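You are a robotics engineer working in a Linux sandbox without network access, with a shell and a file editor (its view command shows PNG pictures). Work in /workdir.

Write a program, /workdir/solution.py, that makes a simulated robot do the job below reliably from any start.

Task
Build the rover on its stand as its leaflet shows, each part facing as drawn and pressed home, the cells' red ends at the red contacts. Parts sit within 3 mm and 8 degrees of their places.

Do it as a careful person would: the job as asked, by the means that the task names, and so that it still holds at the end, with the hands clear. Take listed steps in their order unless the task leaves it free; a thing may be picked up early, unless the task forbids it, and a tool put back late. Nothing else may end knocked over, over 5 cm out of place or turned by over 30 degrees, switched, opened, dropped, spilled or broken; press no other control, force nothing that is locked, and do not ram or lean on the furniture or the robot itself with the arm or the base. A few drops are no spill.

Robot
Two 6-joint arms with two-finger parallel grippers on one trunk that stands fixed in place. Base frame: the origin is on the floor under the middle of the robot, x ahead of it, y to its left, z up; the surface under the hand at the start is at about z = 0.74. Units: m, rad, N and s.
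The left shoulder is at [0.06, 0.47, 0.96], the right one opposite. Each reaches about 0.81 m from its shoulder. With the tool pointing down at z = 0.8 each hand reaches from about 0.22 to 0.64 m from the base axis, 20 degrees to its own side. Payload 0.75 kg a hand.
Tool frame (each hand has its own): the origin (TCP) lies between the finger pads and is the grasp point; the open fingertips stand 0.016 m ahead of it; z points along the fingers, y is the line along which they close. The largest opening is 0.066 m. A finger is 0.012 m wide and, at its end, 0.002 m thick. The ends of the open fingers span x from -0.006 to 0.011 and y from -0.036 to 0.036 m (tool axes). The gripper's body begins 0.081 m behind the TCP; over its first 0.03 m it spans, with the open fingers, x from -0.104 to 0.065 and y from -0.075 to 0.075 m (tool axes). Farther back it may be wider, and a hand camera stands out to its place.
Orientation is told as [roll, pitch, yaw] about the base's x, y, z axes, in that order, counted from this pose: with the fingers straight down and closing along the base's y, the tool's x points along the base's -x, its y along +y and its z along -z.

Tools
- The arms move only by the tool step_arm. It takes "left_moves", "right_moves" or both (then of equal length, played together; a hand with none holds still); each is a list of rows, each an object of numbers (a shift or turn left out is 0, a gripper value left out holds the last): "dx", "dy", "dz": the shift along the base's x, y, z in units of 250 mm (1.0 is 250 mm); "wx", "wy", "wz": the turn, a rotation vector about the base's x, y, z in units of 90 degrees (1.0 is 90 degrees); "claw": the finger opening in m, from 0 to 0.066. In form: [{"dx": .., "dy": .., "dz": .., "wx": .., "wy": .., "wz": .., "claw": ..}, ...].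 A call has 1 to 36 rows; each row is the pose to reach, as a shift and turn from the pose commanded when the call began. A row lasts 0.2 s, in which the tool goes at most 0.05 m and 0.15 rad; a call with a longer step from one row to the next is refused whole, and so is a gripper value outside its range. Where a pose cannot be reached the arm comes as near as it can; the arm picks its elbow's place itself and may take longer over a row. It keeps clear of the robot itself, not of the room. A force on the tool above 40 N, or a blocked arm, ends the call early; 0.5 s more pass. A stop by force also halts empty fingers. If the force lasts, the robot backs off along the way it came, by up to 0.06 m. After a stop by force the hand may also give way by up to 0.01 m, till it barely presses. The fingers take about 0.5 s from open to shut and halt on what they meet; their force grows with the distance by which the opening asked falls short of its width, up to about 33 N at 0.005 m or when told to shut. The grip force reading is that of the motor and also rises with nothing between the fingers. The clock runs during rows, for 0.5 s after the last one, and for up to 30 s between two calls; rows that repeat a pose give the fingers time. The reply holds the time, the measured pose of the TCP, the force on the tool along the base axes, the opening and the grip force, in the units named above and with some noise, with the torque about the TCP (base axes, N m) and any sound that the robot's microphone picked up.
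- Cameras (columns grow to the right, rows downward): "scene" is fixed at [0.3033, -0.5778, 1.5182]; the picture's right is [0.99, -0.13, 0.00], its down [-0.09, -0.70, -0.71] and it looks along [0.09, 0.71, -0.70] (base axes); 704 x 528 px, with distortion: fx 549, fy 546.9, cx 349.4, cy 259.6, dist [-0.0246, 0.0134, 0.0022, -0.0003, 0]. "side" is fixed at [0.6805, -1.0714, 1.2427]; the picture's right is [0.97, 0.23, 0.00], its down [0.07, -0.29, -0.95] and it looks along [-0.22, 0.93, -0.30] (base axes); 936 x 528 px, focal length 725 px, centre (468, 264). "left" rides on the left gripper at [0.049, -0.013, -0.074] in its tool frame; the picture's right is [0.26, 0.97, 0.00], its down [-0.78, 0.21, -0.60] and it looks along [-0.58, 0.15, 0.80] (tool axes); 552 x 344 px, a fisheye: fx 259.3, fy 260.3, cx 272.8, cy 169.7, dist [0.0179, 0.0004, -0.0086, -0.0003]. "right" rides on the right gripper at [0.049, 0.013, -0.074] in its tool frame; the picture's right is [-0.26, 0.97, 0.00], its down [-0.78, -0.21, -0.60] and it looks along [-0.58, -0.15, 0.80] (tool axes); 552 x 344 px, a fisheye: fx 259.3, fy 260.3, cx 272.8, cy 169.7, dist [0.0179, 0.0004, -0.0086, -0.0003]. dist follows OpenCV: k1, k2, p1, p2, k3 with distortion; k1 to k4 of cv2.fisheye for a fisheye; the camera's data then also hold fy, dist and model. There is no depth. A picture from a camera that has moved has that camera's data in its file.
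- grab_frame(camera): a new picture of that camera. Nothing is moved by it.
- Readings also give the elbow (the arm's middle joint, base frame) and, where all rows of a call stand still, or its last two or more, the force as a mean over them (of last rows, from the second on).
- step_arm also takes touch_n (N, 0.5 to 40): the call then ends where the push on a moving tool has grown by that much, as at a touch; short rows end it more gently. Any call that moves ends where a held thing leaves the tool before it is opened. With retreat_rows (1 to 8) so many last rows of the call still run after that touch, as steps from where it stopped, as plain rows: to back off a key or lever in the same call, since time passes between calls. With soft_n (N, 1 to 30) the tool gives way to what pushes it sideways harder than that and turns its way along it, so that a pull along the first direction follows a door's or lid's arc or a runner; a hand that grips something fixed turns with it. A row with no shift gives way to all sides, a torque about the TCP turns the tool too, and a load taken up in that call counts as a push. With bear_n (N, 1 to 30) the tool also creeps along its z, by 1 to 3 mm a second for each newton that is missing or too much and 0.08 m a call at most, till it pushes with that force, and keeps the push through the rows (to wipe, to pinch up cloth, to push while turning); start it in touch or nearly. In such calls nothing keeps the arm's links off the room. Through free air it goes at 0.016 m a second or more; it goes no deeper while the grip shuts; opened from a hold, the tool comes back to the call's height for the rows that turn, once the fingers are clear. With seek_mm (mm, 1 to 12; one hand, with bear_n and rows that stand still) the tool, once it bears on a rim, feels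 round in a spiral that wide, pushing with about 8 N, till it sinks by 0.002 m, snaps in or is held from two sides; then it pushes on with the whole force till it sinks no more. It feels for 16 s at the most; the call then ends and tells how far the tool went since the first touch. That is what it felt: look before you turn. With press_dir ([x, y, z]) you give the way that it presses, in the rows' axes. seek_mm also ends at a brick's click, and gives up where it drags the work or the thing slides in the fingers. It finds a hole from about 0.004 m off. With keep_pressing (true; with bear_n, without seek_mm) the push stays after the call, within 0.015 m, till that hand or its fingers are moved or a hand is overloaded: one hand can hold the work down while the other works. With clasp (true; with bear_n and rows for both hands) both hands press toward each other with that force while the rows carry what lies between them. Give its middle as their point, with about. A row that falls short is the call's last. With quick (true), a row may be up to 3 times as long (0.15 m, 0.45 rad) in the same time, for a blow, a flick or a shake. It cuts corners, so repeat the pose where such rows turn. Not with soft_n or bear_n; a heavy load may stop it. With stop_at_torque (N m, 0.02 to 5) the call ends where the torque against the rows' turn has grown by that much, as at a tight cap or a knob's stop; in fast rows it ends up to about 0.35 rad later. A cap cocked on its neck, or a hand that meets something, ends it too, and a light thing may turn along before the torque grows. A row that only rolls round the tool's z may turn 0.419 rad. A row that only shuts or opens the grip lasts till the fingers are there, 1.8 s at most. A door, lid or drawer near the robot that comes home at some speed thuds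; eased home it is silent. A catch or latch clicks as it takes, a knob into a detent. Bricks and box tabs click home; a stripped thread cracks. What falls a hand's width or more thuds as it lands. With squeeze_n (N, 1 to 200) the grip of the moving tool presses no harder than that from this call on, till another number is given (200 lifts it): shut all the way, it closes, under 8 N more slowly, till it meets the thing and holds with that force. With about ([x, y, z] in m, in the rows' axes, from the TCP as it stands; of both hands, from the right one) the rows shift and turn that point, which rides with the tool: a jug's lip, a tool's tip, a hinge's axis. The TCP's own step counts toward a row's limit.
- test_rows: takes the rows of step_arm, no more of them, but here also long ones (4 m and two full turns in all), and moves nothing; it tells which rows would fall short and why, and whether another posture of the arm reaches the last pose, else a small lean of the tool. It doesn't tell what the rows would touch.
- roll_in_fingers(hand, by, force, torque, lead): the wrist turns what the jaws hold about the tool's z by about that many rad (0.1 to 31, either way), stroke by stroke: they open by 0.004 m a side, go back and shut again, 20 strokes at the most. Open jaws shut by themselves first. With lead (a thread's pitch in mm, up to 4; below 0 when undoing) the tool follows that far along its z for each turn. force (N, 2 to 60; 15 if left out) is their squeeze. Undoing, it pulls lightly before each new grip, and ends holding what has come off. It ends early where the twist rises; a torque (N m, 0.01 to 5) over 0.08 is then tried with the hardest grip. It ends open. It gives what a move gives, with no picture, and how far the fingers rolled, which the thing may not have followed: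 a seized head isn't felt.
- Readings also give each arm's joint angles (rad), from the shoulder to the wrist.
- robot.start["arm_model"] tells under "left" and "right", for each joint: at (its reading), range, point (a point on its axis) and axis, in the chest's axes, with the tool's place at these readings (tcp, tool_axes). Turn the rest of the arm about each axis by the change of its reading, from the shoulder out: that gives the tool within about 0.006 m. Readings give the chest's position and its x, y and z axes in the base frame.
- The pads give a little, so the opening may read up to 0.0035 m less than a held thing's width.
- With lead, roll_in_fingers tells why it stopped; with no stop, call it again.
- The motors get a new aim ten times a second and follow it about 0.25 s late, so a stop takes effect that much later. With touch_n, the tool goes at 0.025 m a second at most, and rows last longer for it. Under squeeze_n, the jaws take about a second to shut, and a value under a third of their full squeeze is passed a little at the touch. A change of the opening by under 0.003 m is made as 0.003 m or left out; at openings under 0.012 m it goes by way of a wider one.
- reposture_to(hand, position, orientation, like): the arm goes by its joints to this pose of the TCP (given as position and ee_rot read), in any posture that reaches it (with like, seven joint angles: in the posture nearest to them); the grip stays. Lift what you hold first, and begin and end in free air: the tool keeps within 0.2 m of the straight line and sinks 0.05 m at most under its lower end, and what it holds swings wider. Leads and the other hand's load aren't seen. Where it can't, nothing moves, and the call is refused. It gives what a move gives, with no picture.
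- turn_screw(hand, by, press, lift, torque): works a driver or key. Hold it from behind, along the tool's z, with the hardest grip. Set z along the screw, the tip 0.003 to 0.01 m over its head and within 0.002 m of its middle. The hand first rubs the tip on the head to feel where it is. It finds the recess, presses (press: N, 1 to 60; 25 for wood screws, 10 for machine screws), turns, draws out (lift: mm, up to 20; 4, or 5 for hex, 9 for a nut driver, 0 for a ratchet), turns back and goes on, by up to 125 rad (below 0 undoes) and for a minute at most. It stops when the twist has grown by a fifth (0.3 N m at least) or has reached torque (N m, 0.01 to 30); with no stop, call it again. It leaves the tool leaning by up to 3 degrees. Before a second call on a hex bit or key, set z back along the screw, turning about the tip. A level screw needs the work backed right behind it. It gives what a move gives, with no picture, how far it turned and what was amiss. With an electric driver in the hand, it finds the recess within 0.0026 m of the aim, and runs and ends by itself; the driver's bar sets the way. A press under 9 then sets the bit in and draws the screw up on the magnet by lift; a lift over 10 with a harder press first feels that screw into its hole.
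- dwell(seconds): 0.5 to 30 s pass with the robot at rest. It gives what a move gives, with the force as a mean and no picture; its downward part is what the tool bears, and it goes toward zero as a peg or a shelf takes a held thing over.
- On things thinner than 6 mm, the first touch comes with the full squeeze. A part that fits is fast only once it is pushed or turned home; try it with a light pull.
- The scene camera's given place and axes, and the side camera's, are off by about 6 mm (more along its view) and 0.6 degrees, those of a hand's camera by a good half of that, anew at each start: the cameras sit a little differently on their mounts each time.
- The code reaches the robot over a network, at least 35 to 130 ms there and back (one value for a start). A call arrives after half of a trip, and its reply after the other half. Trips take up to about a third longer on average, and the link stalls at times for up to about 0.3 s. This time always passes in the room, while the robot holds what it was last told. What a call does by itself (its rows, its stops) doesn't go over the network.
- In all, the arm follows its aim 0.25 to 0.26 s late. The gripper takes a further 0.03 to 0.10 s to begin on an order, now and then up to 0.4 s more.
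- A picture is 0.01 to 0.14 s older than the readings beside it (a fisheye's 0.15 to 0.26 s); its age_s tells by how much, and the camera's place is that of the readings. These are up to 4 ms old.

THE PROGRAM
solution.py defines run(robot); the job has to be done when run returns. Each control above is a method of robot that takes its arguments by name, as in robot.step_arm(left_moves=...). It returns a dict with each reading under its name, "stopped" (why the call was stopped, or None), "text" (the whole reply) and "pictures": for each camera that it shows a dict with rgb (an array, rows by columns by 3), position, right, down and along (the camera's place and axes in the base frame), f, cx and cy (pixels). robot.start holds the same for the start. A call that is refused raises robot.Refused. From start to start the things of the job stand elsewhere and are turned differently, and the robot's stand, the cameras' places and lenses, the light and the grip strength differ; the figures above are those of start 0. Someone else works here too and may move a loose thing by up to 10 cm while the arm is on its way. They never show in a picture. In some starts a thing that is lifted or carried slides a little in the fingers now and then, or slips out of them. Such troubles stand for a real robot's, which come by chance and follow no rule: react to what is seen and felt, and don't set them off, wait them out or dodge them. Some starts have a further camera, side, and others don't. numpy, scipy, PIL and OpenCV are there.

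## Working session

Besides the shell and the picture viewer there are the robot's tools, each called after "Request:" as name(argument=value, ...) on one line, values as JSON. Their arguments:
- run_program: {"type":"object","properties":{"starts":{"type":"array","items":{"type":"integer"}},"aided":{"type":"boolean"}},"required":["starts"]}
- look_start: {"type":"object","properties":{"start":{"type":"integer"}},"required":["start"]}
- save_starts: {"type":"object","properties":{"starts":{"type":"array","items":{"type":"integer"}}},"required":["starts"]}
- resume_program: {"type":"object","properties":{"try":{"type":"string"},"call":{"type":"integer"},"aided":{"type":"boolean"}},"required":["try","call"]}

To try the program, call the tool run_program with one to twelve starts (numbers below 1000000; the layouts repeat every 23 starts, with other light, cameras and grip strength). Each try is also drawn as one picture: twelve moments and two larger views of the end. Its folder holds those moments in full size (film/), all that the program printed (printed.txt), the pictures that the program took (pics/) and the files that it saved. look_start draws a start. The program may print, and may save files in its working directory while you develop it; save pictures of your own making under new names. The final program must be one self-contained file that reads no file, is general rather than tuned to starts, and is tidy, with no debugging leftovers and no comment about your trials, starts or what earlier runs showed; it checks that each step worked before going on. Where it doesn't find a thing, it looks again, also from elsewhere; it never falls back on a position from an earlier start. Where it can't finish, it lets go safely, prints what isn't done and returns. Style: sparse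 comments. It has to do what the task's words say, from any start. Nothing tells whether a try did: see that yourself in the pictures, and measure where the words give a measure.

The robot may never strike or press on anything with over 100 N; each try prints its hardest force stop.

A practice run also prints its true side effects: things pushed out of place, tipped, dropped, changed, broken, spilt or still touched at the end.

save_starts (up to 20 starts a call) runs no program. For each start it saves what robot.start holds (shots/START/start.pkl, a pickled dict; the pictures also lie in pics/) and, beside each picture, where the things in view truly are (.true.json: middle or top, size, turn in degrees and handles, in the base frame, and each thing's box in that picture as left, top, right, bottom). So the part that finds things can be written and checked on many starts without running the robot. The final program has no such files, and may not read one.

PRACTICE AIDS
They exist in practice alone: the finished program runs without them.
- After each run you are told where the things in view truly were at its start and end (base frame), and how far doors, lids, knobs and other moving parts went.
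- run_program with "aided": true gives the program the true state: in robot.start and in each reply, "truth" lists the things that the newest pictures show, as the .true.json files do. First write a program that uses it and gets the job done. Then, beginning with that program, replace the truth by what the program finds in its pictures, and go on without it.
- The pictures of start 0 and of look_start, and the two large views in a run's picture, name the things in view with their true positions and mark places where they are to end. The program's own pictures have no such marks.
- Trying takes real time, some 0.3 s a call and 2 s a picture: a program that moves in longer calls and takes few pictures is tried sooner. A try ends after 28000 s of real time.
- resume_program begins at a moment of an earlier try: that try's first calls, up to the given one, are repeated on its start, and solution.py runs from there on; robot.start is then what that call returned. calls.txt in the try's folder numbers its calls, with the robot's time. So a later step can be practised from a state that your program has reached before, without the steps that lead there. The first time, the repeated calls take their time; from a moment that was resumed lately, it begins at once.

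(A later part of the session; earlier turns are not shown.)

```bash
cd /workdir; cat src/g_parts.py; cat src/h_search.py
```

```text
# ---------------------------------------------------------------- parts

class Kind:
    """A kind of part: its shape, telling colours, the side it lies safely on, where to pinch it and its symmetry."""

    def __init__(self, solids, keys, underside, pinches, turns=1, axis=EZ, flips=False):
        self.shape, self.keys, self.axis, self.round = Shape(solids, 0.7), keys, axis, turns > 4
        self.pinches = pinches
        shape = self.shape
        self.symmetries = np.array([pose(shape.middle, rot(axis * 2 * np.pi * k / turns) @ flip) @ pose(-shape.middle)
                                    for flip in [np.eye(3), rot(EZ * np.pi)][:1 + flips] for k in range(turns)])
        self.skin = shape.points[np.argsort(shape.lot)[:70]]
        self.corners = shape.vertices[ConvexHull(shape.vertices).vertices]
        mass = shape.halves.prod(1)
        self.centre = mass @ shape.centres / mass.sum()
        planes = hull(self.corners)[0]
        heights = -(planes[:, :3] @ self.centre + planes[:, 3])
        self.downs = np.array([n for n, h in zip(planes[:, :3], heights) if (planes[:, :3] @ n * h - heights).max() < 1e-3])
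        self.rests = []
        for down in self.downs:
            if all((self.symmetries[:, :3, :3] @ down @ R[2]).min() > -0.98 for R in self.rests):
                self.rests.append(swing(down, -EZ))
        self.lying = self.laid(swing(self.downs[np.argmax(self.downs @ underside)], -EZ), np.zeros(3))

    def grasps(self):
        return Grasps(self)

    def lowest(self, Ts):
        return (Ts[..., 2, :3] @ self.corners.T).min(-1) + Ts[..., 2, 3]

    def laid(self, R, spot, floor=0.0):
        """Poses with the given rotations, their middle over a spot and their lowest point on a floor."""
        Ts = poses(spot - R @ self.shape.middle, R)
        Ts[..., 2, 3] += floor - self.lowest(Ts)
        return Ts

    def unrest(self, Ts):
        """How far poses are from lying flat on the mat, from 0 to 1."""
        tilt = np.arccos(np.clip((-Ts[:, 2, :3] @ self.downs.T).max(1), -1, 1))
        return 1 - np.exp(-(tilt / (10 * DEG)) ** 2 - (self.lowest(Ts) / 5) ** 2)

    def gap(self, A, B):
        """Shift of the middle and turn from pose A to pose B, symmetry aside."""
        traces = np.einsum("ij,kij->k", A[:3, :3].T @ B[:3, :3], self.symmetries[:, :3, :3])
        turn = np.arccos(np.clip((traces.max() - 1) / 2, -1, 1))
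        if self.round:
            cosine = (A[:3, :3] @ self.axis) @ (B[:3, :3] @ self.axis)
            turn = np.arccos(min(1, abs(cosine) if len(self.symmetries) > 24 else max(cosine, -1)))
        return np.linalg.norm(apply(A, self.shape.middle) - apply(B, self.shape.middle)), turn

    def distinct(self, Ts, count, shift, turn):
        kept = []
        for T in Ts:
            if len(kept) < count and all((np.array(self.gap(K, T)) > (shift, turn * DEG)).any() for K in kept):
                kept.append(T)
        return np.array(kept)

    def scorer(self, pictures, spot, reach):
        clues = [Clues(picture, spot, self.shape.radius + reach) for picture in pictures]
        support = supporter(self.shape, clues, 1.0 if self.keys else 2.0)
        return lambda Ts, spread: (support(Ts, spread) - 0.12 * self.unrest(Ts)
                                   - 0.05 * np.maximum(-self.lowest(Ts) - 2 - spread / 2, 0))

    def guesses(self, score, spot, doubt, known=()):
        """Likely poses of a loose part whose middle is about doubt mm from a spot; the best comes first."""
        R = (about(2, np.arange(36) * 10 * DEG)[:, None] @ np.array(self.rests)).reshape(-1, 3, 3)
        R = np.concatenate([np.resize(R, (1300, 3, 3)), Rotation.random(900, random_state=RANDOM).as_matrix()])
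        Ts = self.laid(R, spot + RANDOM.normal(size=(len(R), 3)) * doubt * 0.6)
        lift = np.maximum(spot[2] - Ts[:, 2, :3] @ self.shape.middle - Ts[:, 2, 3], 0)
        Ts[:, 2, 3] += lift * (RANDOM.random(len(Ts)) < 0.4)
        size = max(2.5, self.shape.radius / 6)
        Ts = self.distinct(Ts[np.argsort(-score(Ts, max(size, doubt / 2)))[:200]], 14, 2.5 * size, 28)
        Ts = np.concatenate([Ts, np.reshape(known, (-1, 4, 4))])
        turn = min(14, 400 / self.shape.radius)
        Ts = anneal(score, Ts, self.shape.middle, size * np.array([1, 0.8, 0.6, 0.5]), turn * np.array([1, 0.8, 0.6, 0.5]))[0]
        return anneal(score, self.distinct(Ts, 6, size, 15), self.shape.middle, size * np.array([0.5, 0.4, 0.3, 0.2, 0.15]),
                      turn * np.array([0.5, 0.4, 0.3, 0.2, 0.15]), 36)


PAD = np.array([1.8, 0, 11.0])


class Grasps:
    """Tool poses in a part's frame that pinch it, with their widths and costs."""

    def __init__(self, kind):
        Ts, widths, costs, family = map(np.concatenate, zip(*itertools.starmap(self.pinching, kind.pinches)))
        centres, radii = hand_at(Ts, widths + 6)
        free = clearance([(kind.shape, pose())], centres, radii, 3) > 0
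        self.Ts, self.widths, self.costs = Ts[free], widths[free], costs[free]
        self.family = np.unique(family[free], axis=0, return_inverse=True)[1].ravel()
        self.laying = lying_cost(kind, self.Ts, self.widths)

    @staticmethod
    def pinching(axis, centre, half, cost):
        """Grasps across a block: from all round, at several spots and depths."""
        closing, half = np.eye(3)["xyz".index(axis)], np.array(half, float)
        u, v = np.eye(3)[closing == 0]
        spots = [np.linspace(-1, 1, n) * (h - 3) if n > 1 else [0] for h in (half @ u, half @ v) for n in [min(int(h / 5.5) * 2 + 1, 5)]]
        angle, flip, a, b, back = np.array(list(itertools.product(range(0, 360, 15), (-1, 1), *spots, (0, 1.2, 2.4, 3.6)))).T
        y, z = np.outer(flip, closing), np.outer(np.cos(angle * DEG), u) + np.outer(np.sin(angle * DEG), v)
        R = np.stack([np.cross(y, z), y, z], -1)
        pads = np.outer(a, u) + np.outer(b, v) - back[:, None] * z
        patch = np.array([(i, 0, k) for i in range(-4, 5, 2) for k in range(-4, 5, 2)]) @ R.transpose(0, 2, 1) + pads[:, None]
        overlap = np.clip((half - np.abs(patch)) / 2 + 0.5, 0, 1)[..., closing == 0].prod(2).mean(1)
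        overlap /= overlap.max()
        family = np.c_[angle // 30, flip, (pads + centre + back[:, None] * z) // 14, np.abs(y)]
        found = poses(pads + centre - R @ PAD, R), np.full(len(R), 2 * half @ closing), cost + 0.12 * back + 1.5 * (1 - overlap), family
        return [x[overlap > 0.4] for x in found]

    def best(self, costs, count):
        """Indices of the cheapest grasps that differ from each other."""
        order = np.argsort(costs)[:np.isfinite(costs).sum()]
        return order[np.sort(np.unique(self.family[order], return_index=True)[1])][:count]


def tightness(room):
    return np.where(room > 0.2, 1.5 * np.exp(-np.abs(room)), np.inf)


def lying_cost(kind, Ts, widths):
    """What it costs to set a part down on the mat, or take it from there, with each grasp."""
    centres, radii = hand_at(Ts, widths + 6)
    up = (kind.lying @ kind.symmetries)[:, 2]
    up = np.unique(up.round(3), axis=0)
    return np.min([tightness((centres @ row[:3] + row[3] - radii).min(1)) + 2 * (1 + Ts[:, :3, 2] @ row[:3]) for row in up], 0)


# A pinch is a closing axis, the middle and half sizes of the block between the fingers, and a cost.
KINDS = {
    "cell": Kind(cell(), ("lime",), -EZ, [("x", (0, 0, 9), (9, 11, 4), 0)], 24, EY),
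    "wheel": Kind(wheel(), ("yellow",), EY, [("x", (0, 0, 0), (27, 8, 4), 0), ("y", (0, 0, 21), (5.4, 10, 5), 0.5)], 24, EY, True),
    "computer": Kind(computer(), ("green",), -EZ, [
        ("y", (35.5, 0, 9.1), (8.4, 15.2, 7.5), 0.3), ("x", (35.5, 0, 9.1), (8.4, 10, 7.5), 0.6),
        ("y", (-27, 0, 5.6), (4.6, 14.7, 4), 0.5), ("x", (-27, 0, 5.6), (4.6, 10, 4), 0.5),
        ("y", (6, 0, 3.9), (5, 12.2, 2.3), 1), ("x", (6, 0, 3.9), (12.2, 5, 2.3), 1),
        ("z", (0, 22, 0.8), (25, 5, 0.8), 1), ("z", (0, -22, 0.8), (25, 5, 0.8), 1)]),
    "bumper": Kind(bumper(), ("red",), EX, [("x", (0, 0, 14), (6, 40, 6), 0), ("z", (0, 33, 14), (6, 13, 6), 0.3),
                                            ("z", (0, -33, 14), (6, 13, 6), 0.3)], 2),
    "motor board": Kind(motor_board(), ("red", "blue"), -EX, [
        ("y", (0, 0, 8.3), (12, 20, 0.8), 0.5), ("y", (-7, 0, 13.5), (4.3, 19.3, 5.2), 0.3),
        ("x", (-7, 0, 14), (4.3, 5, 4.7), 0.5), ("x", (0, 0, 8.3), (12, 14, 0.8), 0.7),
        ("z", (7, 0, 8.7), (4, 5, 1.2), 0.7), ("y", (0, 0, 3.7), (2.2, 12.5, 3.7), 0.7)]),
    "range sensor": Kind(range_sensor(), ("teal",), -EX, [
        ("y", (0, 0, 21.5), (1.2, 22.5, 10.5), 0), ("x", (-6.2, 13, 21.8), (7.4, 5.4, 5.4), 0.3),
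        ("x", (-6.2, -13, 21.8), (7.4, 5.4, 5.4), 0.3), ("y", (0, 0, 5.4), (1.2, 5, 5.4), 1)]),
    "fuse": Kind(fuse(), ("pink",), EX, [("y", (0, 0, 13.5), (2.5, 9.5, 6.5), 0), ("x", (0, 0, 13.5), (2.5, 5, 6.5), 0),
                                         ("z", (0, 0, 10), (2.5, 7, 10), 1.5)], 2),
    "heat sink": Kind(heat_sink(), ("copper",), -EZ, [("y", (0, 0, 8), (10, 10, 8), 0), ("z", (0, 0, 8), (10, 10, 8), 1)], 4),
    "lamp": Kind(lamp(), ("orange",), -EZ, [("y", (0, 0, 14), (4, 7, 6), 0), ("y", (0, 0, 4), (3, 3.5, 4), 1.5)], 24),
    "scanner": Kind(scanner(), ("white",), -EZ, [("y", (0, 0, 23), (4, 21, 11), 0), ("y", (0, 0, 6), (4, 6, 5.4), 1.5)], 24),
    "mast": Kind(mast(), (), -EX, [("y", (0, 0, 43), (5.4, 6.6, 28), 0), ("x", (0, 0, 43), (8, 5.4, 28), 0),
                                   ("y", (-2, 0, 88), (10.9, 17, 13), 0.1), ("x", (-2, 0, 98), (11, 10, 4), 0.8)]),
}


class Part:
    """T is where it lies, None while that isn't known; grip is its pose in its holder's tool frame."""

    def __init__(self, name):
        self.name, self.kind = name, KINDS[name]
        self.shape, self.skin = self.kind.shape, self.kind.skin
        self.T = self.holder = self.grip = self.width = self.seat = None
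        self.views, self.dismissed, self.likeness, self.pressed = [], [], 0.0, 0

    @property
    def middle(self):
        return apply(self.T, self.shape.middle)


class Seat:
    """A part's place on the chassis: how high above it the part meets the rim and is surely in, and where to press it."""

    def __init__(self, name, at, depth, inside, tops, push=-EZ):
        self.name, self.T, self.depth, self.inside, self.tops, self.push = name, pose(at), depth, inside, tops, push


SEATS = [Seat("cell", (x, 0, 56.5), 16, 10, [(0, 0, 18)]) for x in (24.0, -9.8)]
SEATS += [Seat("fuse", (63.6, -28.8, 56.4), 7, 4.2, [(0, 0, 20)])]
SEATS += [Seat("lamp", (-58.55, y, 55.4), 8, 4.8, [(0, 0, 24)]) for y in (-30.75, 30.75)]
SEATS += [Seat("computer", (7.1, 0, 81.5), 6, 2.8, [(6, 0, 2.4), (-12, 0, 1.6)]),
          Seat("heat sink", (13.1, 0, 83.9), 4, 1.8, [(0, 0, 16)]),
          Seat("motor board", (-19.9, 0, 83.6), 7.5, 4.3, [(1, 0, 9.1), (-4.5, 5, 18.7), (-4.5, -5, 18.7)]),
          Seat("scanner", (86.6, 0, 65.5), 12, 8, [(-2, 0, 36)]),
          Seat("bumper", (-104.25, 0, 55.05), 8, 4.8, [(0, 0, 20)]),
          Seat("range sensor", (-81.4, 0, 58.4), 11, 7, [(0, 0, 32)]),
          Seat("mast", (-55.55, 0, 56.45), 12, 8, [(0, 0, 102)])]
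SEATS += [Seat("wheel", (x, side * 56.7, 40.7), 12, 7, [(0, side * 8, 7)], -side * EY) for side in (-1, 1) for x in (59.0, -44.5)]
RACKED = {"cell": [pose((x, 159.8, 4)) for x in (-75.7, -115.7)], "wheel": [pose((92.2, 171 + 46 * k, 31)) for k in range(4)]}


# ---------------------------------------------------------------- finding parts

LOOKOUTS = [(-90, 110), (-90, 300), (150, 320), (170, 120), (-90, -130), (-70, -340), (190, -340), (190, -130)]
FAINTEST = 0.25


class Missing(Trouble):
    """A part isn't where it was thought to be."""


def visibility(picture, points):
    pixels = picture.project(points)
    return np.mean(picture.inside(pixels) & (sample(picture.backdrop[0], pixels) > np.linalg.norm(points - picture.T[:3, 3], axis=1) - 12))


class Chart:
    """Gathers the hints of several pictures on a grid over the bench."""

    def __init__(self, pictures):
        z, x, y = np.meshgrid((5, 15, 30, 66, 92), np.arange(-216, 341, 4.0), np.arange(-464, 433, 4.0), indexing="ij")
        self.pictures, self.points, self.size, self.rays = pictures, np.c_[x.ravel(), y.ravel(), z.ravel()], z.shape, []
        index = np.flatnonzero((np.abs(self.points[:, :2]) < (125, 60)).all(1) | (self.points[:, 2] < 50))
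        self.weight = np.full(len(self.points), 0.4)
        for picture in pictures:
            pixels, reach = picture.project(self.points[index]), np.linalg.norm(self.points[index] - picture.T[:3, 3], axis=1)
            shown = picture.inside(pixels) & (sample(picture.backdrop[0], pixels) > reach - 15) & (picture.focal[0] / reach > 0.45)
            self.rays.append((index[shown], pixels[shown], np.minimum(picture.focal[0] / reach[shown], 1)))
            self.weight[index[shown]] += self.rays[-1][2]

    def spots(self, kind, taken, count):
        """Places where the pictures agree on a kind's colours, or on unexplained edges; best first."""
        value, points = np.zeros(len(self.points)), self.points
        for picture, (index, pixels, weight) in zip(self.pictures, self.rays):
            hint = picture.hint(kind.keys)
            for shape, T in taken:
                corners = picture.project(apply(T, shape.vertices))
                if picture.inside(corners).any() and np.ptp(corners, axis=0).max() < 400:
                    outline = cv2.convexHull(corners.round().astype(np.int32))
                    cv2.polylines(cv2.fillConvexPoly(hint, outline, 0), [outline], True, 0, 7)
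            value[index] += weight * np.sqrt(sample(hint, pixels))
        value = (value / self.weight) ** 2 * (1 - points[:, 2] / 400)
        value = np.ravel([cv2.GaussianBlur(layer, (0, 0), kind.shape.radius / 16 + 0.3) for layer in value.reshape(self.size)])
        found, top = [], value.max()
        while len(found) < count and value.max() > max(0.15 * top, 0.003):
            found.append(points[value.argmax()])
            value[np.linalg.norm(points[:, :2] - found[-1][:2], axis=1) < kind.shape.radius + 8] = 0
        return found


class Finder(Bench):
    """Finds the parts and keeps track of them."""

    def refreshed(self, picture, *but):
        return picture.posed(picture.T, self.bodies(*but) + picture.hands)

    def witnesses(self, pictures, spot, part):
        """The pictures that show a spot best, with all else that is known drawn in."""
        points = spot + sphere_points(30) * (1, 1, 0.2) * part.shape.radius
        worth = [visibility(p, points) ** 2 * p.focal[0] / np.linalg.norm(spot - p.T[:3, 3]) for p in pictures]
        return [self.refreshed(pictures[k], part) for k in np.argsort(worth)[:-5:-1] if worth[k] > 0.25 * max(worth)]

    def identify(self, part, chart):
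        """Searches a chart's pictures for a part."""
        kind, pictures, best = part.kind, chart.pictures, FAINTEST
        taken = [(other.shape, other.T) for other in self.parts if other.T is not None and not other.holder]
        for T in RACKED.get(part.name, ()):
            spot = apply(T, part.shape.middle)
            views = self.witnesses(pictures, spot, part)
            if views and all(apart(T, other)[0] > 15 for _, other in taken + part.dismissed) and (
                    kind.scorer(views, spot, 10)(T[None], 3)[0] > FAINTEST):
                part.T = T
                return
        for spot in chart.spots(kind, taken + part.dismissed, 6):
            views = self.witnesses(pictures, spot, part)
            if views:
                Ts, scores = kind.guesses(kind.scorer(views, spot, 35), spot, 4 + part.shape.radius / 4)
                if scores[0] > best:
                    part.T, best = Ts[0], scores[0]
                dbg("identify", part.name, spot, scores[:2], len(views))
            if best > 0.8:
                break

    def lost(self):
        return sorted((part for part in self.parts if part.T is None and not part.holder), key=lambda part: list(KINDS).index(part.name))

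    def observer(self, spot, distance, **wishes):
        """Brings the hand that has the better view of a spot there."""
        costs = [self.viewpoints(arm, spot, distance, **wishes)[1][0] + 1.5 * self.parked(arm) + 100 * bool(arm.load) for arm in self.arms]
        arm = self.arms[np.argmin(costs)]
        self.park(self.other(arm))
        self.go_to_view(arm, spot, distance, **wishes)
        return arm

    def survey(self, near=None, pictures=()):
        """Looks for the parts whose place isn't known: round a spot first, then all over the bench."""
        rounds = [(LOOKOUTS, 75), (np.array(LOOKOUTS[::-1]) + (25, 20), 55)]
        if near is not None:
            rounds.insert(0, ([near[:2] + offset for offset in ((0, 40), (0, -40))], 65))
        margin, self.margin = self.margin, 45
        for spots, elevation in rounds:
            pictures = list(pictures)
            for spot in spots:
                try:
                    arm = self.observer(np.r_[spot, 10], 290, elevation=elevation, unlike=[p.T[:3, 3] for p in pictures[-1:]])
                    pictures.append(self.look(arm))
                except Trouble:
                    continue
            for arm in self.arms:
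                self.park(arm)
            chart = Chart(pictures + [self.overview()])
            for part in self.lost():
                self.identify(part, chart)
            if not self.lost():
                break
        self.margin = margin

    def examine(self, part):
        """Looks at a loose part from close by and fixes its pose."""
        spot, part.views = part.middle, []
        for elevation in (70, 45, 50):
            arm = self.observer(spot, 120 + part.shape.radius, elevation=elevation, unlike=[p.T[:3, 3] for p in part.views], but=[part])
            part.views.append(self.look(arm, part))
            if len(part.views) > 1:
                Ts, scores = part.kind.guesses(part.kind.scorer(part.views, spot, 20), spot, 6, [part.T])
                rival = [s for T, s in zip(Ts, scores) if part.kind.gap(Ts[0], T)[1] > 25 * DEG]
                dbg("examine", part.name, scores[:3], rival[:1], part.kind.gap(part.T, Ts[0]))
                if scores[0] > 0.5 and max(rival, default=0) < 0.9 * scores[0]:
                    break
        if scores[0] < FAINTEST:
            part.dismissed = part.dismissed[-2:] + [(part.shape, part.T)]
            raise Missing(f"the {part.name} isn't where it was seen")
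        part.T = fit_edges(part.shape, Ts[0], [(p, p.bodies) for p in part.views], belief(3, 6), (6, 4, 2), gap=2)[0]

    @staticmethod
    def match(part, T, picture, shift, turn, R=np.eye(3)):
        """A part's pose in one picture, near T by these errors along the axes R, and the support for it."""
        shape, middle = part.shape, apply(T, part.shape.middle)
        prior = belief(shift, turn, R)
        support = supporter(shape, [Clues(picture, middle, shape.radius + 3 * np.max(shift))], 1.0 if part.kind.keys else 2.0)

        def score(Ts, spread):
            steps = np.c_[Ts[:, :3, :3] @ shape.middle + Ts[:, :3, 3] - middle, Rotation.from_matrix(Ts[:, :3, :3] @ T[:3, :3].T).as_rotvec()]
            return support(Ts, spread) - 0.01 * ((steps @ prior) * steps).sum(1)

        scale = np.array([1, 0.7, 0.5, 0.3, 0.2])
        Ts, scores = anneal(score, np.array([T] * 3), shape.middle, scale * np.max(shift), scale * np.max(turn), 50)
        lever = np.eye(6)
        lever[:3, 3:] = np.cross(np.eye(3), middle - T[:3, 3]).T
        found, info, (outline,) = fit_edges(shape, Ts[0], [(picture, picture.bodies)], lever.T @ prior @ lever, (5, 3, 2), T, 2)
        dbg_match(part, T, found, picture, outline, scores[0])
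        return found, scores[0]
```

```bash
cd /workdir; cat src/i_plan.py
```

```text
# ---------------------------------------------------------------- planning

HANDOVER, RELAY, SKEW = 6.0, 5.0, 0.14
OPEN, RELEASE, STANDOFF = 9.0, 4.0, 35.0
BACK = pose((0, 0, -STANDOFF))


def hardship(arm, Ts, widths, opening, obstacles, also=(), slack=0.0):
    """How awkward and how tight each tool pose is; inf where it, or it shifted in these ways, can't be taken."""
    shape = Ts.shape[:-2]
    Ts, widths = Ts.reshape(-1, 4, 4), np.broadcast_to(widths, shape).ravel()
    index = np.flatnonzero(Ts[:, 2, 3] - 110 * Ts[:, 2, 2] > 25)
    cost, q = np.full(len(Ts), np.inf), np.zeros((len(Ts), 6))
    q[index], cost[index] = arm.strain(Ts[index])
    for shift in also:
        index = np.flatnonzero(np.isfinite(cost))
        cost[index] += 0.2 * arm.strain(poses(Ts[index, :3, 3] + shift, Ts[index, :3, :3]))[1]
    room = np.full(len(Ts), 5.0)
    for spheres in (lambda k: arm.limb(q[k]), lambda k: hand_at(Ts[k], widths[k] + opening, arm.side), lambda k: hand_at(Ts[k], widths[k], arm.side)):
        index = np.flatnonzero(np.isfinite(cost) & (room > 0))
        for k in np.array_split(index, len(index) // 3000 + 1):
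            room[k] = np.minimum(room[k], clearance(obstacles, *spheres(k), 5) + slack)
    return (cost + tightness(room)).reshape(shape)


def skewed(Ts, skew):
    """Tool poses turned about their pads, by angles about the vertical and about the level line across the jaws."""
    R = about(2, np.full(Ts.shape[:-2], skew[0] * DEG))
    if skew[1]:
        across = unit(np.cross(Ts[..., :3, 1], EZ)).reshape(-1, 3)
        R = R @ Rotation.from_rotvec(across * skew[1] * DEG).as_matrix().reshape(R.shape)
    R = R @ Ts[..., :3, :3]
    return poses(Ts[..., :3, :3] @ PAD + Ts[..., :3, 3] - R @ PAD, R)


def touches(arm, spots, costs, way, obstacles, avoid=None):
    """Tool poses that press the shut fingertips on one of the spots, the points that touch and the costs; best first."""
    R = np.array([swing(EZ, d) for d in sphere_points(400) if d @ way > 0.4])[:, None] @ about(2, np.arange(12) * np.pi / 6)
    R = np.tile(R.reshape(-1, 3, 3), (len(spots), 1, 1))
    spots, costs = (np.repeat(x, len(R) // len(x), 0) for x in (spots, costs))
    tips = (1.8, 0, 16) + (4.9, 2.1, 0) * np.clip(6 * way @ R, -1, 1)
    Ts = poses(spots - (R @ tips[..., None])[..., 0], R)
    costs = costs + (np.arccos(np.clip(R[..., 2] @ way, -1, 1)) / (45 * DEG)) ** 2
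    costs += hardship(arm, poses(Ts[:, :3, 3] - 3 * way, R), 0.0, 0, obstacles, [-30 * way])
    some = np.flatnonzero(np.isfinite(costs))
    if avoid and len(some):
        room = np.minimum(*(sphere_gap(*spheres, *avoid) for spheres in (hand_at(Ts[some], 0.0, arm.side), arm.limb(arm.strain(Ts[some])[0]))))
        costs[some] += 3 * tightness((room - 15) / 25 + 0.2)
    some = np.argsort(costs)[:np.isfinite(costs).sum()]
    return Ts[some], tips[some], costs[some]


class Plan:
    """What each grasp of a part costs each arm on the way to a seat, regrasps included."""

    def __init__(self, bench, part, seat):
        self.bench, self.part, self.seat = bench, part, seat
        self.kind, self.grasps = part.kind, part.kind.grasps
        self.values = {arm: self.seating(arm, self.grasps.Ts, self.grasps.widths).min(1) for arm in bench.arms}
        self.sweeps = 0

    def seating(self, arm, Gs, widths, slack=0.0):
        """The cost of seating the part with each grasp, in each of its like poses."""
        seat, goal = self.seat, self.bench.rover @ self.seat.T
        Ts = goal @ self.kind.symmetries @ Gs[:, None]
        lever = np.cross(Ts[..., :3, :3] @ PAD + Ts[..., :3, 3] - goal[:3, 3], seat.push)
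        lean = np.arccos(np.clip(Ts[..., :3, 2] @ seat.push, -1, 1))
        cost = 0.1 * np.abs((lever * Ts[..., :3, 1]).sum(-1)) + 0.04 * length(lever) + (lean / (48 * DEG)) ** 2
        return cost + hardship(arm, Ts, widths[:, None], RELEASE, self.bench.obstacles(self.part), [-(seat.depth + 25) * seat.push], slack)

    def worth(self, arm):
        return self.values[arm] + self.grasps.costs

    def takers(self, arm, G, width):
        """Grasps with which the other arm could take the part over: costs, indices and poses in the part's frame."""
        taker, grasps, symmetries = self.bench.other(arm), self.grasps, self.kind.symmetries
        index = grasps.best(self.worth(taker), 600 // len(symmetries))
        index = np.union1d(index, np.argsort(self.worth(taker))[:600 // len(symmetries)])
        Gs, index = (symmetries @ grasps.Ts[index, None]).reshape(-1, 4, 4), index.repeat(len(symmetries))
        facing = Gs[:, :3, 2] @ G[:3, 2]
        cost = HANDOVER + self.worth(taker)[index] + 1.5 * (1 + facing) ** 2
        keep = np.flatnonzero(np.isfinite(cost) & (facing < 0.3))
        keep = keep[np.argsort(cost[keep])[:250]]
        mine, sizes = hand_at(np.array([G, G]), np.array([width - 2, width + RELEASE]), arm.side)
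        room = sphere_gap(*hand_at(Gs[keep], grasps.widths[index[keep]] + OPEN / 2, taker.side), mine.reshape(-1, 3), np.tile(sizes, 2) + 2)
        cost = cost[keep] + tightness(room / 3)
        order = np.argsort(cost)[:np.isfinite(cost).sum()]
        return cost[order], index[keep[order]], Gs[keep[order]]

    def lying_value(self):
        return RELAY + min((self.worth(arm) + self.grasps.laying).min() for arm in self.values)

    def sweep(self, favourites):
        """Allows for one more regrasp."""
        lying, updates = self.lying_value(), {}
        for arm, values in self.values.items():
            updates[arm] = np.minimum(values, lying + self.grasps.laying)
            spread = self.grasps.best(self.grasps.costs + self.grasps.laying, 24)
            for k in np.union1d(self.grasps.best(favourites[arm], 24), spread):
                if updates[arm][k] > HANDOVER + self.worth(self.bench.other(arm)).min():
                    updates[arm][k] = self.takers(arm, self.grasps.Ts[k], self.grasps.widths[k])[0].min(initial=updates[arm][k])
        self.values, self.sweeps = updates, self.sweeps + 1

    def picking(self, arm, T, index, skew=(0, 0)):
        """Tool poses that take the part from pose T with these grasps, and their costs."""
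        Ts = skewed(T @ self.kind.symmetries @ self.grasps.Ts[index, None], skew)
        cost = hardship(arm, Ts, self.grasps.widths[index, None], OPEN + 0.3 * np.abs(skew).sum(), self.bench.obstacles(self.part), [25 * EZ])
        return Ts, cost + 1 + Ts[..., 2, 2] + SKEW * np.abs(skew) @ (1, 1.5)

    def clear_way(self, arm, T, width):
        Ts = np.array([T @ pose((0, 0, -STANDOFF * k)) for k in (0.3, 0.6, 1)])
        return np.isfinite(hardship(arm, Ts, width, OPEN, self.bench.obstacles(self.part))).all()

    def picks(self):
        """The ways to pick the part up, best first: arm, grasp, its like pose and its skew."""
        everything, found = np.arange(len(self.grasps.Ts)), []
        for skews in ([(0, 0)], [(15, 0), (-15, 0), (0, 12), (0, -12)], [(a, b) for a in (-30, 0, 30) for b in (-24, 0, 24) if a or b]):
            if min((cost.min() for *_, cost in found), default=np.inf) > 2.5:
                found += [(arm, skew, self.picking(arm, self.part.T, everything, skew)[1]) for arm in self.values for skew in skews]
        favourites = {arm: np.min([cost.min(1) for other, _, cost in found if other is arm], 0) + self.grasps.costs for arm in self.values}
        least = min(favourites[arm].min() for arm in self.values) + min(self.worth(arm).min() for arm in self.values)
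        while self.sweeps < 3 and min((favourites[arm] + self.values[arm]).min() for arm in self.values) > least + RELAY * (self.sweeps + 1) + 3 * self.sweeps:
            self.sweep(favourites)
        ways = []
        for arm, skew, cost in found:
            total = cost.min(1) + self.worth(arm)
            ways += [(total[k], arm, k, cost[k].argmin(), skew) for k in self.grasps.best(total, 12)]
        for total, arm, k, like, skew in sorted(ways, key=lambda way: way[0]):
            G = self.kind.symmetries[like] @ self.grasps.Ts[k]
            if self.clear_way(arm, skewed(self.part.T @ G, skew), self.grasps.widths[k]):
                dbg("pick", self.part.name, arm.name, "total %.1f value %.1f" % (total, self.values[arm][k]), "sweeps", self.sweeps, skew, self.grasps.widths[k], G[:3, 2], apply(G, PAD))
                yield arm, G, self.grasps.widths[k], skew

    def meetings(self, arm, G, width):
        """Poses of the part in the air at which the other arm can take it, with that arm's grasp; best first."""
        taker, obstacles, found = self.bench.other(arm), self.bench.obstacles(self.part), []
        costs, index, Gs = self.takers(arm, G, width)
        middle = (arm.chain.shoulder + taker.chain.shoulder) / 2 * (1, 1, 0)
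        Ts = poses(middle + RANDOM.uniform((230, -200, 70), (380, 200, 260), (6000, 3)), Rotation.random(6000, random_state=RANDOM).as_matrix())
        Ts = Ts @ pose(-apply(G, PAD))
        own = arm.strain(Ts @ G)[1] + (Ts @ G)[:, 2, 3] / 200
        Ts, own = Ts[np.isfinite(own)], own[np.isfinite(own)]
        for k in np.sort(np.unique(self.grasps.family[index], return_index=True)[1])[:6]:
            wide = self.grasps.widths[index[k]]
            cost = costs[k] + own + taker.strain(Ts @ Gs[k])[1] + taker.strain(Ts @ Gs[k] @ BACK)[1]
            some = np.argsort(cost)[:min(60, np.isfinite(cost).sum())]
            for hand, grasp, gap in ((arm, G, width), (taker, Gs[k], wide)):
                centres, radii = hand_at(Ts[some] @ grasp, gap + OPEN, hand.side)
                cost[some] += tightness(clearance(obstacles, centres, radii + 25) / 10) + hardship(hand, Ts[some] @ grasp @ BACK, gap, OPEN, obstacles)
            found += [(cost[j], Ts[j], Gs[k], wide) for j in some if np.isfinite(cost[j])]
        return sorted(found, key=lambda way: way[0])

    def relays(self, arm, G, width):
        """Poses on the mat in which to leave the part for a better grasp, with their costs; best first."""
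        kind, obstacles = self.kind, self.bench.obstacles(self.part)
        spots = RANDOM.uniform((-175, -370, 0), (250, 370, 0), (900, 3))
        others = [body for body in obstacles if body[0] is not BENCH]
        spots = spots[clearance(others, spots[:, None] + 5 * EZ, np.ones(1), 80) > self.part.shape.radius + 8]
        Ts = poses(spots[RANDOM.integers(len(spots), size=3000)], about(2, RANDOM.uniform(0, 2 * np.pi, 3000))) @ kind.lying
        Ts = Ts @ kind.symmetries[RANDOM.integers(len(kind.symmetries), size=len(Ts))]
        cost = hardship(arm, Ts @ G, width, OPEN, obstacles, [40 * EZ])
        Ts, cost = Ts[np.isfinite(cost)][:300], cost[np.isfinite(cost)][:300]
        onward = np.full(len(Ts), np.inf)
        for taker in self.values:
            index = self.grasps.best(self.worth(taker) + self.grasps.laying, 12)
            tools = Ts[:, None, None] @ kind.symmetries @ self.grasps.Ts[index, None]
            rough = taker.strain(tools)[1] + 2 * (1 + tools[..., 2, 2]) + np.where(tools[..., 2, 2] < -0.6, 0, np.inf)
            rough = (rough.min(2) + self.worth(taker)[index]).min(1, initial=np.inf)
            for j in np.argsort(cost + rough)[:min(12, np.isfinite(rough).sum())]:
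                onward[j] = min(onward[j], (self.picking(taker, Ts[j], index)[1].min(1) + self.worth(taker)[index]).min())
        cost = RELAY + cost + onward
        return [(cost[j], Ts[j]) for j in np.argsort(cost)[:np.isfinite(cost).sum()] if self.clear_way(arm, Ts[j] @ G, width)]
```

```bash
cd /workdir; cat src/j_build.py; cat t_dev.py
```

```text
# ---------------------------------------------------------------- handling parts

class Dropped(Trouble):
    """A part has left the fingers."""


class Handler(Finder):
    """Picks parts up, regrasps them and sets them down."""

    @staticmethod
    def held(part):
        return part.holder.tool @ part.grip

    @staticmethod
    def close_on(arm, part, seen, G, width, skew=(0, 0)):
        """From the standoff: moves the fingers round a part seen at this pose and shuts them; gives the grip."""
        T = skewed(seen @ G, skew)
        if not arm.glide(T @ pose((0, 0, -15)), 0.3) or arm.creep(T, PAD, T[:3, 2], 7) > 2.5:
            raise Trouble(f"the fingers can't get round the {part.name}")
        error = between(pose(PAD), inv(G) @ inv(seen) @ arm.tool @ pose(PAD)) * (1, 0, 1, 0, 1, 0)
        arm.grip(0)
        dbg("closed", part.name, error[[0, 2]], "gap %.1f of %.1f" % (arm.gap, width), arm.reading("grasp_force"))
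        if not max(0.9 * width - 2.5, 0.35) < arm.gap < width + 3:
            raise Trouble(f"the {part.name} isn't between the fingers")
        return inv(G @ nudged(pose(PAD), error) @ pose(-PAD))

    def let_go(self, arm, T):
        """Opens the fingers as far as there is room, leaving their part at pose T, and draws the hand back."""
        part, opening = arm.load, arm.gap + np.array([16, 12, 9, 6.0])
        arm.load = part.holder = None
        roomy = clearance(self.obstacles(part), *hand_at(np.array([arm.tool] * 4), opening, arm.side)) > 1
        part.T = T
        arm.grip(opening[roomy.argmax() if roomy.any() else -1])
        self.withdraw(arm)

    def withdraw(self, arm):
        tool = arm.tool
        ways = [STANDOFF * unit(k * EZ - tool[:3, 2]) for k in (0, 0.4, 1, 3)]
        rooms = [self.room(arm, np.array([arm.joints(shifted(tool, way * k)) for k in (0.25, 0.5, 1)])).min()
                 if np.isfinite(arm.strain(shifted(tool, way)[None])[1][0]) else -np.inf for way in ways]
        arm.glide(shifted(tool, ways[np.argmax(np.minimum(rooms, 1) - np.arange(4) * 0.3)]), 0.2)

    def fetch(self, part, seat):
        self.examine(part)
        sunk = part.kind.lowest(part.T)
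        sunk = sunk * (sunk < 2) * EZ
        part.T = shifted(part.T, -sunk)
        for arm, G, width, skew in itertools.islice(Plan(self, part, seat).picks(), 10):
            self.park(self.other(arm))
            opening = width + OPEN + 0.3 * np.abs(skew).sum()
            route = self.route(arm, arm.joints(skewed(part.T @ G, skew) @ BACK), opening)
            if route:
                break
        else:
            raise Trouble(f"the {part.name} can't be reached")
        if not arm.follow(route, claw=opening):
            raise Trouble("the arm was stopped on its way")
        seen, score = self.match(part, shifted(part.T, sunk), self.look(arm, part), (2, 2, 1), (2, 2, 4))
        if score < FAINTEST:
            raise Missing(f"the {part.name} isn't where it was seen")
        try:
            part.grip = self.close_on(arm, part, seen, G, width, skew)
        except Trouble:
            arm.grip(opening)
            self.withdraw(arm)
            raise
        arm.load, part.holder, part.width, part.likeness = part, arm, width, score
        arm.glide(shifted(arm.tool, 30 * EZ), 0.2)
        self.check_grip(arm)

    def check_grip(self, arm):
        """Looks at how the part sits in the fingers."""
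        part = arm.load
        picture, tool = self.look(arm, part), arm.tool
        seen, score = self.match(part, tool @ part.grip, picture, (2, 0.5, 1.5), (2, 6, 2), tool[:3, :3])
        if score < 0.6 * part.likeness:
            wider = self.match(part, tool @ part.grip, picture, (6, 1, 6), (6, 25, 6), tool[:3, :3])
            seen, score = wider if wider[1] > score + 0.1 else (seen, score)
        dbg("grip", part.name, "%.2f" % score, "gap %.1f" % arm.gap, ang(between(part.grip @ pose(part.shape.middle), inv(tool) @ seen @ pose(part.shape.middle))))
        if arm.gap < 0.6 and (part.width > 3 or score < FAINTEST):
            part.T, self.jolted = tool @ part.grip, True
            arm.load = part.holder = None
            raise Dropped(f"the {part.name} has slipped out")
        if score > 0.1:
            part.grip, part.likeness = inv(tool) @ seen, score

    def carry(self, arm, T):
        """Brings the held part to a pose."""
        self.travel(arm, arm.joints(T @ inv(arm.load.grip)), pace=0.7)
        self.check_grip(arm)

    def hand_over(self, giver, T, G, width):
        part, taker = giver.load, self.other(giver)
        self.carry(giver, T)
        self.travel(taker, taker.joints(self.held(part) @ G @ BACK), width + OPEN)
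        seen, score = self.match(part, self.held(part), self.look(taker, part), 2, 2)
        try:
            if score < FAINTEST:
                raise Trouble(f"the {taker.name} hand can't make out the {part.name}")
            grip = self.close_on(taker, part, seen, G, width)
        except Trouble:
            taker.grip(width + OPEN)
            taker.glide(taker.tool @ BACK, 0.3)
            raise
        giver.grip(part.width + OPEN)
        giver.load, taker.load = None, part
        part.holder, part.grip, part.width, part.likeness = taker, grip, width, score
        giver.glide(giver.tool @ BACK, 0.2)
        giver.glide(giver.tool @ BACK)
        self.park(giver)
        self.check_grip(taker)

    def set_down(self, arm, T):
        part = arm.load
        self.carry(arm, shifted(T, 30 * EZ))
        arm.glide(shifted(T, 8 * EZ) @ inv(part.grip), 0.3)
        arm.creep(shifted(T, -1.5 * EZ) @ inv(part.grip), apply(part.grip, part.shape.middle), -EZ)
        self.let_go(arm, self.held(part))


# ---------------------------------------------------------------- building

SNAP_FORCE, HOLD_FORCE = 28, 10
FOOTING = (-65.7, 80.3)
RESTS = np.array([(74, 0), (42.6, 7), (42.6, -7), (13.1, 0), (-26.9, 10), (-26.9, -10)])


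class Builder(Handler):
    """Sets the parts in and presses them home."""

    def place(self, seat, like, height=0.0):
        return shifted(self.rover @ seat.T @ like, -height * seat.push)

    def touch(self, arm, spots, costs, way, avoid=None):
        """Sets the shut fingertips on the best of these spots; gives the point of the tool that touches."""
        Ts, tips, costs = touches(arm, spots, costs, way, self.obstacles(), avoid)
        for T, tip, cost in zip(Ts[:40:4], tips[::4], costs[::4]):
            route = self.route(arm, arm.joints(shifted(T, -30 * way)), 0)
            if route and arm.follow(route, claw=0):
                self.look(arm)
                dbg("touch", arm.name, apply(T, tip), T[:3, 2], "cost %.1f" % cost)
                if arm.glide(shifted(T, -8 * way), 0.3):
                    arm.creep(shifted(T, 5 * way), tip, way, 5)
                    return tip
        raise Trouble(f"the {arm.name} hand finds no way to press")

    def lift_off(self, arm, point, way):
        arm.ease(point, way)
        arm.glide(shifted(arm.tool, -30 * way), 0.2)

    def steady(self, worker, seat):
        """Holds the chassis down with the other hand where a push on this seat could tip it; gives what touches."""
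        arm, x = self.other(worker), (self.rover @ seat.T)[0, 3]
        if seat.push[2] == 0 or FOOTING[0] + 12 < x < FOOTING[1] - 5 or abs(seat.T[1, 3]) > 20:
            return None
        spots = apply(self.rover, np.c_[RESTS, np.full(len(RESTS), 200)])
        spots[:, 2] -= [cast(self.bodies(), spot + (0, 2, 0), -EZ[None])[0][0] for spot in spots]
        lever = np.maximum(spots[:, 0] - FOOTING[0] if x < 0 else FOOTING[1] - spots[:, 0], 1)
        tools = [shifted(worker.tool, k * seat.push) for k in (0, seat.depth + 25)]
        centres, radii = self.bulk(worker, np.array([worker.joints(T) for T in tools]))
        try:
            tip = self.touch(arm, spots, (130 / lever) ** 2, -EZ, (centres.reshape(-1, 3), np.tile(radii, 2)))
        except Trouble:
            dbg("no hold")
            if x < FOOTING[0]:
                raise
            return None
        for _ in range(5):
            if arm.push(-EZ) < HOLD_FORCE - 1:
                arm.bear(HOLD_FORCE + 1, tip, -EZ)
        dbg("steady", "%.1f" % arm.push(-EZ), arm.force)
        return tip

    def enter(self, arm, seat, like):
        """Feels for the socket, each time at its likeliest place, until the part stands in it."""
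        part, way, snaps = arm.load, seat.push, self.link.snaps
        offsets = np.array(list(itertools.product(np.arange(-3, 3.1, 0.25), repeat=2))) @ swing(EZ, way)[:, :2].T
        odds = (1 + (length(offsets) / 1.3) ** 2) ** -2

        def error():
            return self.held(part)[:3, 3] - self.place(seat, like)[:3, 3]

        def inside():
            dbg("  feel", error(), "push %.1f" % arm.push(way), arm.force)
            return -error() @ way < seat.inside or self.link.snaps > snaps

        def tool(height):
            return shifted(self.place(seat, like, height), offset) @ inv(part.grip)

        for attempt in range(6):
            offset = offsets[np.argmax(np.exp(-length(offsets[:, None] - offsets) ** 2) @ odds)]
            if not arm.glide(tool(seat.depth + 9), 0.2):
                raise Trouble("the arm was stopped on its way")
            self.check_grip(arm)
            point = part.grip[:3, 3]
            dbg("peck", part.name, attempt, offset)
            arm.creep(tool(0), point, way, seat.depth)
            for radius in (1.4, 2.4, 0):
                for _ in range(3):
                    if inside():
                        return
                    if arm.push(way) > 4.5:
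                        break
                    arm.bear(6, point, way)
                if radius:
                    arm.wiggle(radius, point, way)
            if inside():
                return
            odds *= 1 - 0.9 * np.exp(-(length(np.cross(offsets - error(), way)) / 1.1) ** 2)
            arm.ease(point, way)
            arm.glide(shifted(arm.tool, -7 * way), 0.1)
        raise Trouble(f"the {part.name} doesn't find its socket")

    def press(self, arm, point, way, travel, snaps):
        """Pushes ever harder, then eases off; True if a part has snapped home since that count."""
        begin, full = apply(arm.tool, point), 0
        for _ in range(16):
            moved = apply(arm.tool, point) - begin
            dbg("  press", moved, "push %.1f" % arm.push(way), arm.force, self.link.snaps - snaps)
            full += arm.push(way) > SNAP_FORCE - 2
            if self.link.snaps > snaps or full > 1 or length(np.cross(moved, way)) > 5 or moved @ way > travel + 3 + 0.2 * arm.push(way):
                break
            arm.bear(SNAP_FORCE, point, way)
        arm.ease(point, way)
        dbg("  eased", apply(arm.tool, point) - begin, "push %.1f" % arm.push(way), arm.force)
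        self.jolted = True
        return self.link.snaps > snaps

    def insert(self, arm, seat, like):
        part, helper, tip = arm.load, self.other(arm), None
        self.carry(arm, self.place(seat, like, seat.depth + 25))
        try:
            tip, snaps = self.steady(arm, seat), self.link.snaps
            self.enter(arm, seat, like)
            travel = (self.place(seat, like) - self.held(part))[:3, 3] @ seat.push
            if self.press(arm, part.grip[:3, 3], seat.push, travel, snaps):
                part.seat = seat
            else:
                self.check_grip(arm)
                dbg("unsnapped", part.name, ang(between(self.place(seat, like), self.held(part))))
                if not self.perched(part, seat, self.held(part)):
                    raise Trouble(f"the {part.name} doesn't go in")
            self.let_go(arm, self.place(seat, like) if part.seat else self.held(part))
        except Trouble:
            self.lift_off(arm, PAD, seat.push)
            raise
        finally:
            if tip is not None:
                self.lift_off(helper, tip, -EZ)
        picture = self.look(arm, part)
        seen, score = self.match(part, part.T, picture, 1.5, 3)
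        dbg("after", part.name, bool(part.seat), "%.2f" % score, ang(between(self.place(seat, like), seen)))

    def perched(self, part, seat, T):
        """Whether a part at pose T stands in its socket."""
        error = apply(T, part.shape.middle) - apply(self.place(seat, pose()), part.shape.middle)
        return (part.kind.gap(T, self.place(seat, pose()))[1] < 7 * DEG and length(np.cross(error, seat.push)) < 2.5
                and -3 < -error @ seat.push < seat.inside + 1)

    def press_home(self, part, seat):
        """Presses a part that stands in its socket home with the fingertips."""
        spots = apply(self.place(seat, pose()), seat.tops)
        arm = min(self.arms, key=lambda arm: touches(arm, spots, np.zeros(len(spots)), seat.push, self.obstacles())[2].min(initial=99))
        helper, snaps, rest = self.other(arm), self.link.snaps, None
        self.park(helper)
        tip = self.touch(arm, spots - 2 * seat.push, np.zeros(len(spots)), seat.push)
        try:
            rest = self.steady(arm, seat)
            if self.press(arm, tip, seat.push, seat.inside, snaps):
                part.seat, part.T = seat, self.place(seat, pose())
        finally:
            self.lift_off(arm, tip, seat.push)
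            if rest is not None:
                self.lift_off(helper, rest, -EZ)
        self.look(arm)
        part.pressed += 1
        dbg("pressed home", part.name, bool(part.seat))

    def advance(self, part, seat):
        """Takes the next step that brings a part nearer to its seat."""
        if not part.holder:
            if self.perched(part, seat, part.T):
                if part.pressed < 1:
                    return self.press_home(part, seat)
                self.examine(part)
                shift, turn = part.kind.gap(part.T, self.place(seat, pose()))
                dbg("unheard", part.name, shift, turn / DEG)
                if shift < 2 and turn < 4 * DEG:
                    part.seat = seat
                    return
            part.pressed = 0
            return self.fetch(part, seat)
        arm, G, plan = part.holder, inv(part.grip), Plan(self, part, seat)
        direct = plan.seating(arm, G[None], np.array([part.width]), 1.5)[0]
        ways = [(direct.min(), self.insert, (seat, part.kind.symmetries[direct.argmin()]))]
        if direct.min() > RELAY:
            for _ in range(3):
                ways += [(cost, self.hand_over, rest) for cost, *rest in plan.meetings(arm, G, part.width)[:1]]
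                ways += [(cost, self.set_down, rest) for cost, *rest in plan.relays(arm, G, part.width)[:1]]
                if min(way[0] for way in ways) < np.inf:
                    break
                plan.sweep({arm: plan.grasps.costs for arm in self.arms})
        cost, action, arguments = min(ways, key=lambda way: way[0])
        dbg("next", part.name, arm.name, [(way[1].__name__, round(float(way[0]), 1)) for way in ways])
        if not np.isfinite(cost):
            raise Trouble(f"no way to seat the {part.name}")
        self.park(self.other(arm))
        action(arm, *arguments)

    def fill(self, seat):
        shaken = False
        for _ in range(9):
            spare = [part for part in self.parts if part.name == seat.name and not part.seat]
            part = min(spare, key=lambda part: -1 if part.holder else np.inf if part.T is None else length(part.middle - seat.T[:3, 3]))
            try:
                if shaken and part.holder:
                    self.check_grip(part.holder)
                shaken = False
                if part.T is None:
                    self.survey()
                if part.T is None:
                    break
                self.advance(part, seat)
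            except (Missing, Dropped) as trouble:
                dbg("!!", trouble)
                near, part.T = part.middle, None
                self.survey(near)
            except Trouble as trouble:
                dbg("!!", trouble)
                shaken = True
            if part.seat:
                return
        if part.holder: part.holder.grip(66); part.holder.load = part.holder = None; part.T = None
        dbg("GAVE UP", seat.name)


def run(robot):
    builder = Builder(robot, [Part(seat.name) for seat in SEATS])
    try:
        builder.survey(pictures=builder.set_up())
        for seat in SEATS:
            builder.fill(seat)
        for arm in builder.arms:
            builder.park(arm)
    except Trouble as trouble:
        print("Not finished:", trouble)
import pickle, time, re, traceback, os
np.set_printoptions(precision=1, suppress=True, linewidth=250)
DEV = dict(b=None, lines=[], pics=[], matches=[], calls=[], shots=[], truth={})
def ang(step): return np.array(step) * [1, 1, 1, 57.3, 57.3, 57.3]
def extra(r):
    return " | ".join(l for l in r["text"].split("\n") if not re.match(r"(t|left_[a-z_ ]+|right_[a-z_ ]+|chest [a-z]+|.* joints allow a turn.*|stops so far):", l))[:300]
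def dbg(*a):
    b = DEV["b"]
    line = "%4.0f c%d p%d " % (b.link.reply["t"], len(DEV["calls"]), len(DEV["pics"]) - 1) + " ".join(str(x) for x in a)
    open("dbg.txt", "a").write(line + "\n")
def dbg_match(part, T, found, picture, outline, score):
    X = apply(found, part.shape.middle); c = picture.project(X)[0]; r = 1.25 * part.shape.radius * picture.focal[0] / length(X - picture.T[:3, 3]) + 12; k = 260 / (2 * r)
    M = np.array([[k, 0, 130 - k * c[0]], [0, k, 130 - k * c[1]]]); im = cv2.warpAffine((255 * (picture.rgb / 255.) ** .65).astype(np.uint8), M, (260, 260), flags=cv2.INTER_CUBIC)
    for uv, a in list(zip(outline.pixels @ M[:, :2].T + M[:, 2], outline.weights)): cv2.circle(im, tuple((uv * 16).astype(int)), 10, (0, 255, 0) if a > .4 else (255, 0, 255), -1, cv2.LINE_AA, 4)
    text = "p%d %s %.2f w%.2f" % (len(DEV["pics"]) - 1, part.name, score, outline.weights.mean() if len(outline.weights) else 0)
    cv2.putText(im, text, (3, 14), 0, .42, (0, 0, 0), 3); cv2.putText(im, text, (3, 14), 0, .42, (255, 255, 0), 1)
    os.makedirs("m", exist_ok=True); cv2.imwrite("m/%03d_%03d.jpg" % (len(DEV["pics"]) - 1, len(DEV["matches"])), im[..., ::-1])
    DEV["matches"].append(dict(pic=len(DEV["pics"]) - 1, name=part.name, prior=T, found=found, score=score, cam=picture.T, grey=picture.grey, w=outline.weights.mean() if len(outline.weights) else 0))
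def dbg_step(arm, left, aside, turn, way):
    b = DEV["b"]
    open("steps.txt", "a").write("%4.0f c%d %s left %.1f aside %s turn %s push %.1f F %s lag %s\n" % (b.link.reply["t"], len(DEV["calls"]), arm.name, left, aside, turn * 57.3, arm.push(way), arm.force, arm.lag * 1e3))
def dbg_sight(arm, b, T, outline, doubt):
    open("sight.txt", "a").write("%4.0f p%d %s doubt %.1f jolted %d step %s n %.0f w %.2f\n" % (b.link.reply["t"], len(DEV["pics"]) - 1, arm.name, doubt, b.jolted, ang(between(b.rover, T)), outline.weights.sum(), outline.weights.mean() if len(outline.weights) else 0))
class Spy:
    def __init__(s, robot): s.r, s.start, s.Refused = robot, robot.start, robot.Refused
    def step_arm(s, **k):
        r = s.r.step_arm(**k); DEV["calls"].append((k, {a: v for a, v in r.items() if a not in ("pictures", "truth")})); DEV["shots"].append([a.aim for a in DEV["b"].arms])
        if r["stopped"] or re.search("heard|reach|crack|clear|short", extra(r)): dbg("  ~", r["stopped"], extra(r))
        return r
    def grab_frame(s, camera):
        r = s.r.grab_frame(camera=camera); b = DEV["b"]; DEV["calls"].append((camera, None)); d = r["pictures"][camera]
        DEV["pics"].append(dict(cam=camera, data={k: v for k, v in d.items() if k != "rgb"}, jpg=cv2.imencode(".png", d["rgb"])[1], truth=r.get("truth"), q=[a.q for a in b.arms], gap=[a.gap for a in b.arms], tool=[a.tool for a in b.arms],
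                                mount=[a.mount for a in b.arms], scene=b.scene_camera, rover=b.rover, easel=[T for _, T in b.easel], parts=[(p.name, p.T, p.holder and p.holder.name, p.grip, bool(p.seat)) for p in b.parts]))
        return r
_run, _init = run, Bench.__init__
def _spy_init(self, robot, parts):
    DEV["b"] = self; _init(self, robot, parts)
Bench.__init__ = _spy_init
def run(robot):
    t0 = time.process_time()
    try: _run(Spy(robot))
    except Exception: print(traceback.format_exc()[-900:])
    b = DEV["b"]
    print("t %.0f cpu %.0f pics %d calls %d seated %d" % (b.link.reply["t"], time.process_time() - t0, len(DEV["pics"]), len(DEV["calls"]), sum(bool(p.seat) for p in b.parts)))
    pickle.dump(dict(aims=DEV["shots"], pics=DEV["pics"], matches=DEV["matches"], calls=DEV["calls"], arms=[dict(mount=a.mount, shoulder=a.chain.shoulder, heading=a.chain.heading, sightings=a.calibration.sightings) for a in b.arms]), open("log.pkl", "wb"))
```

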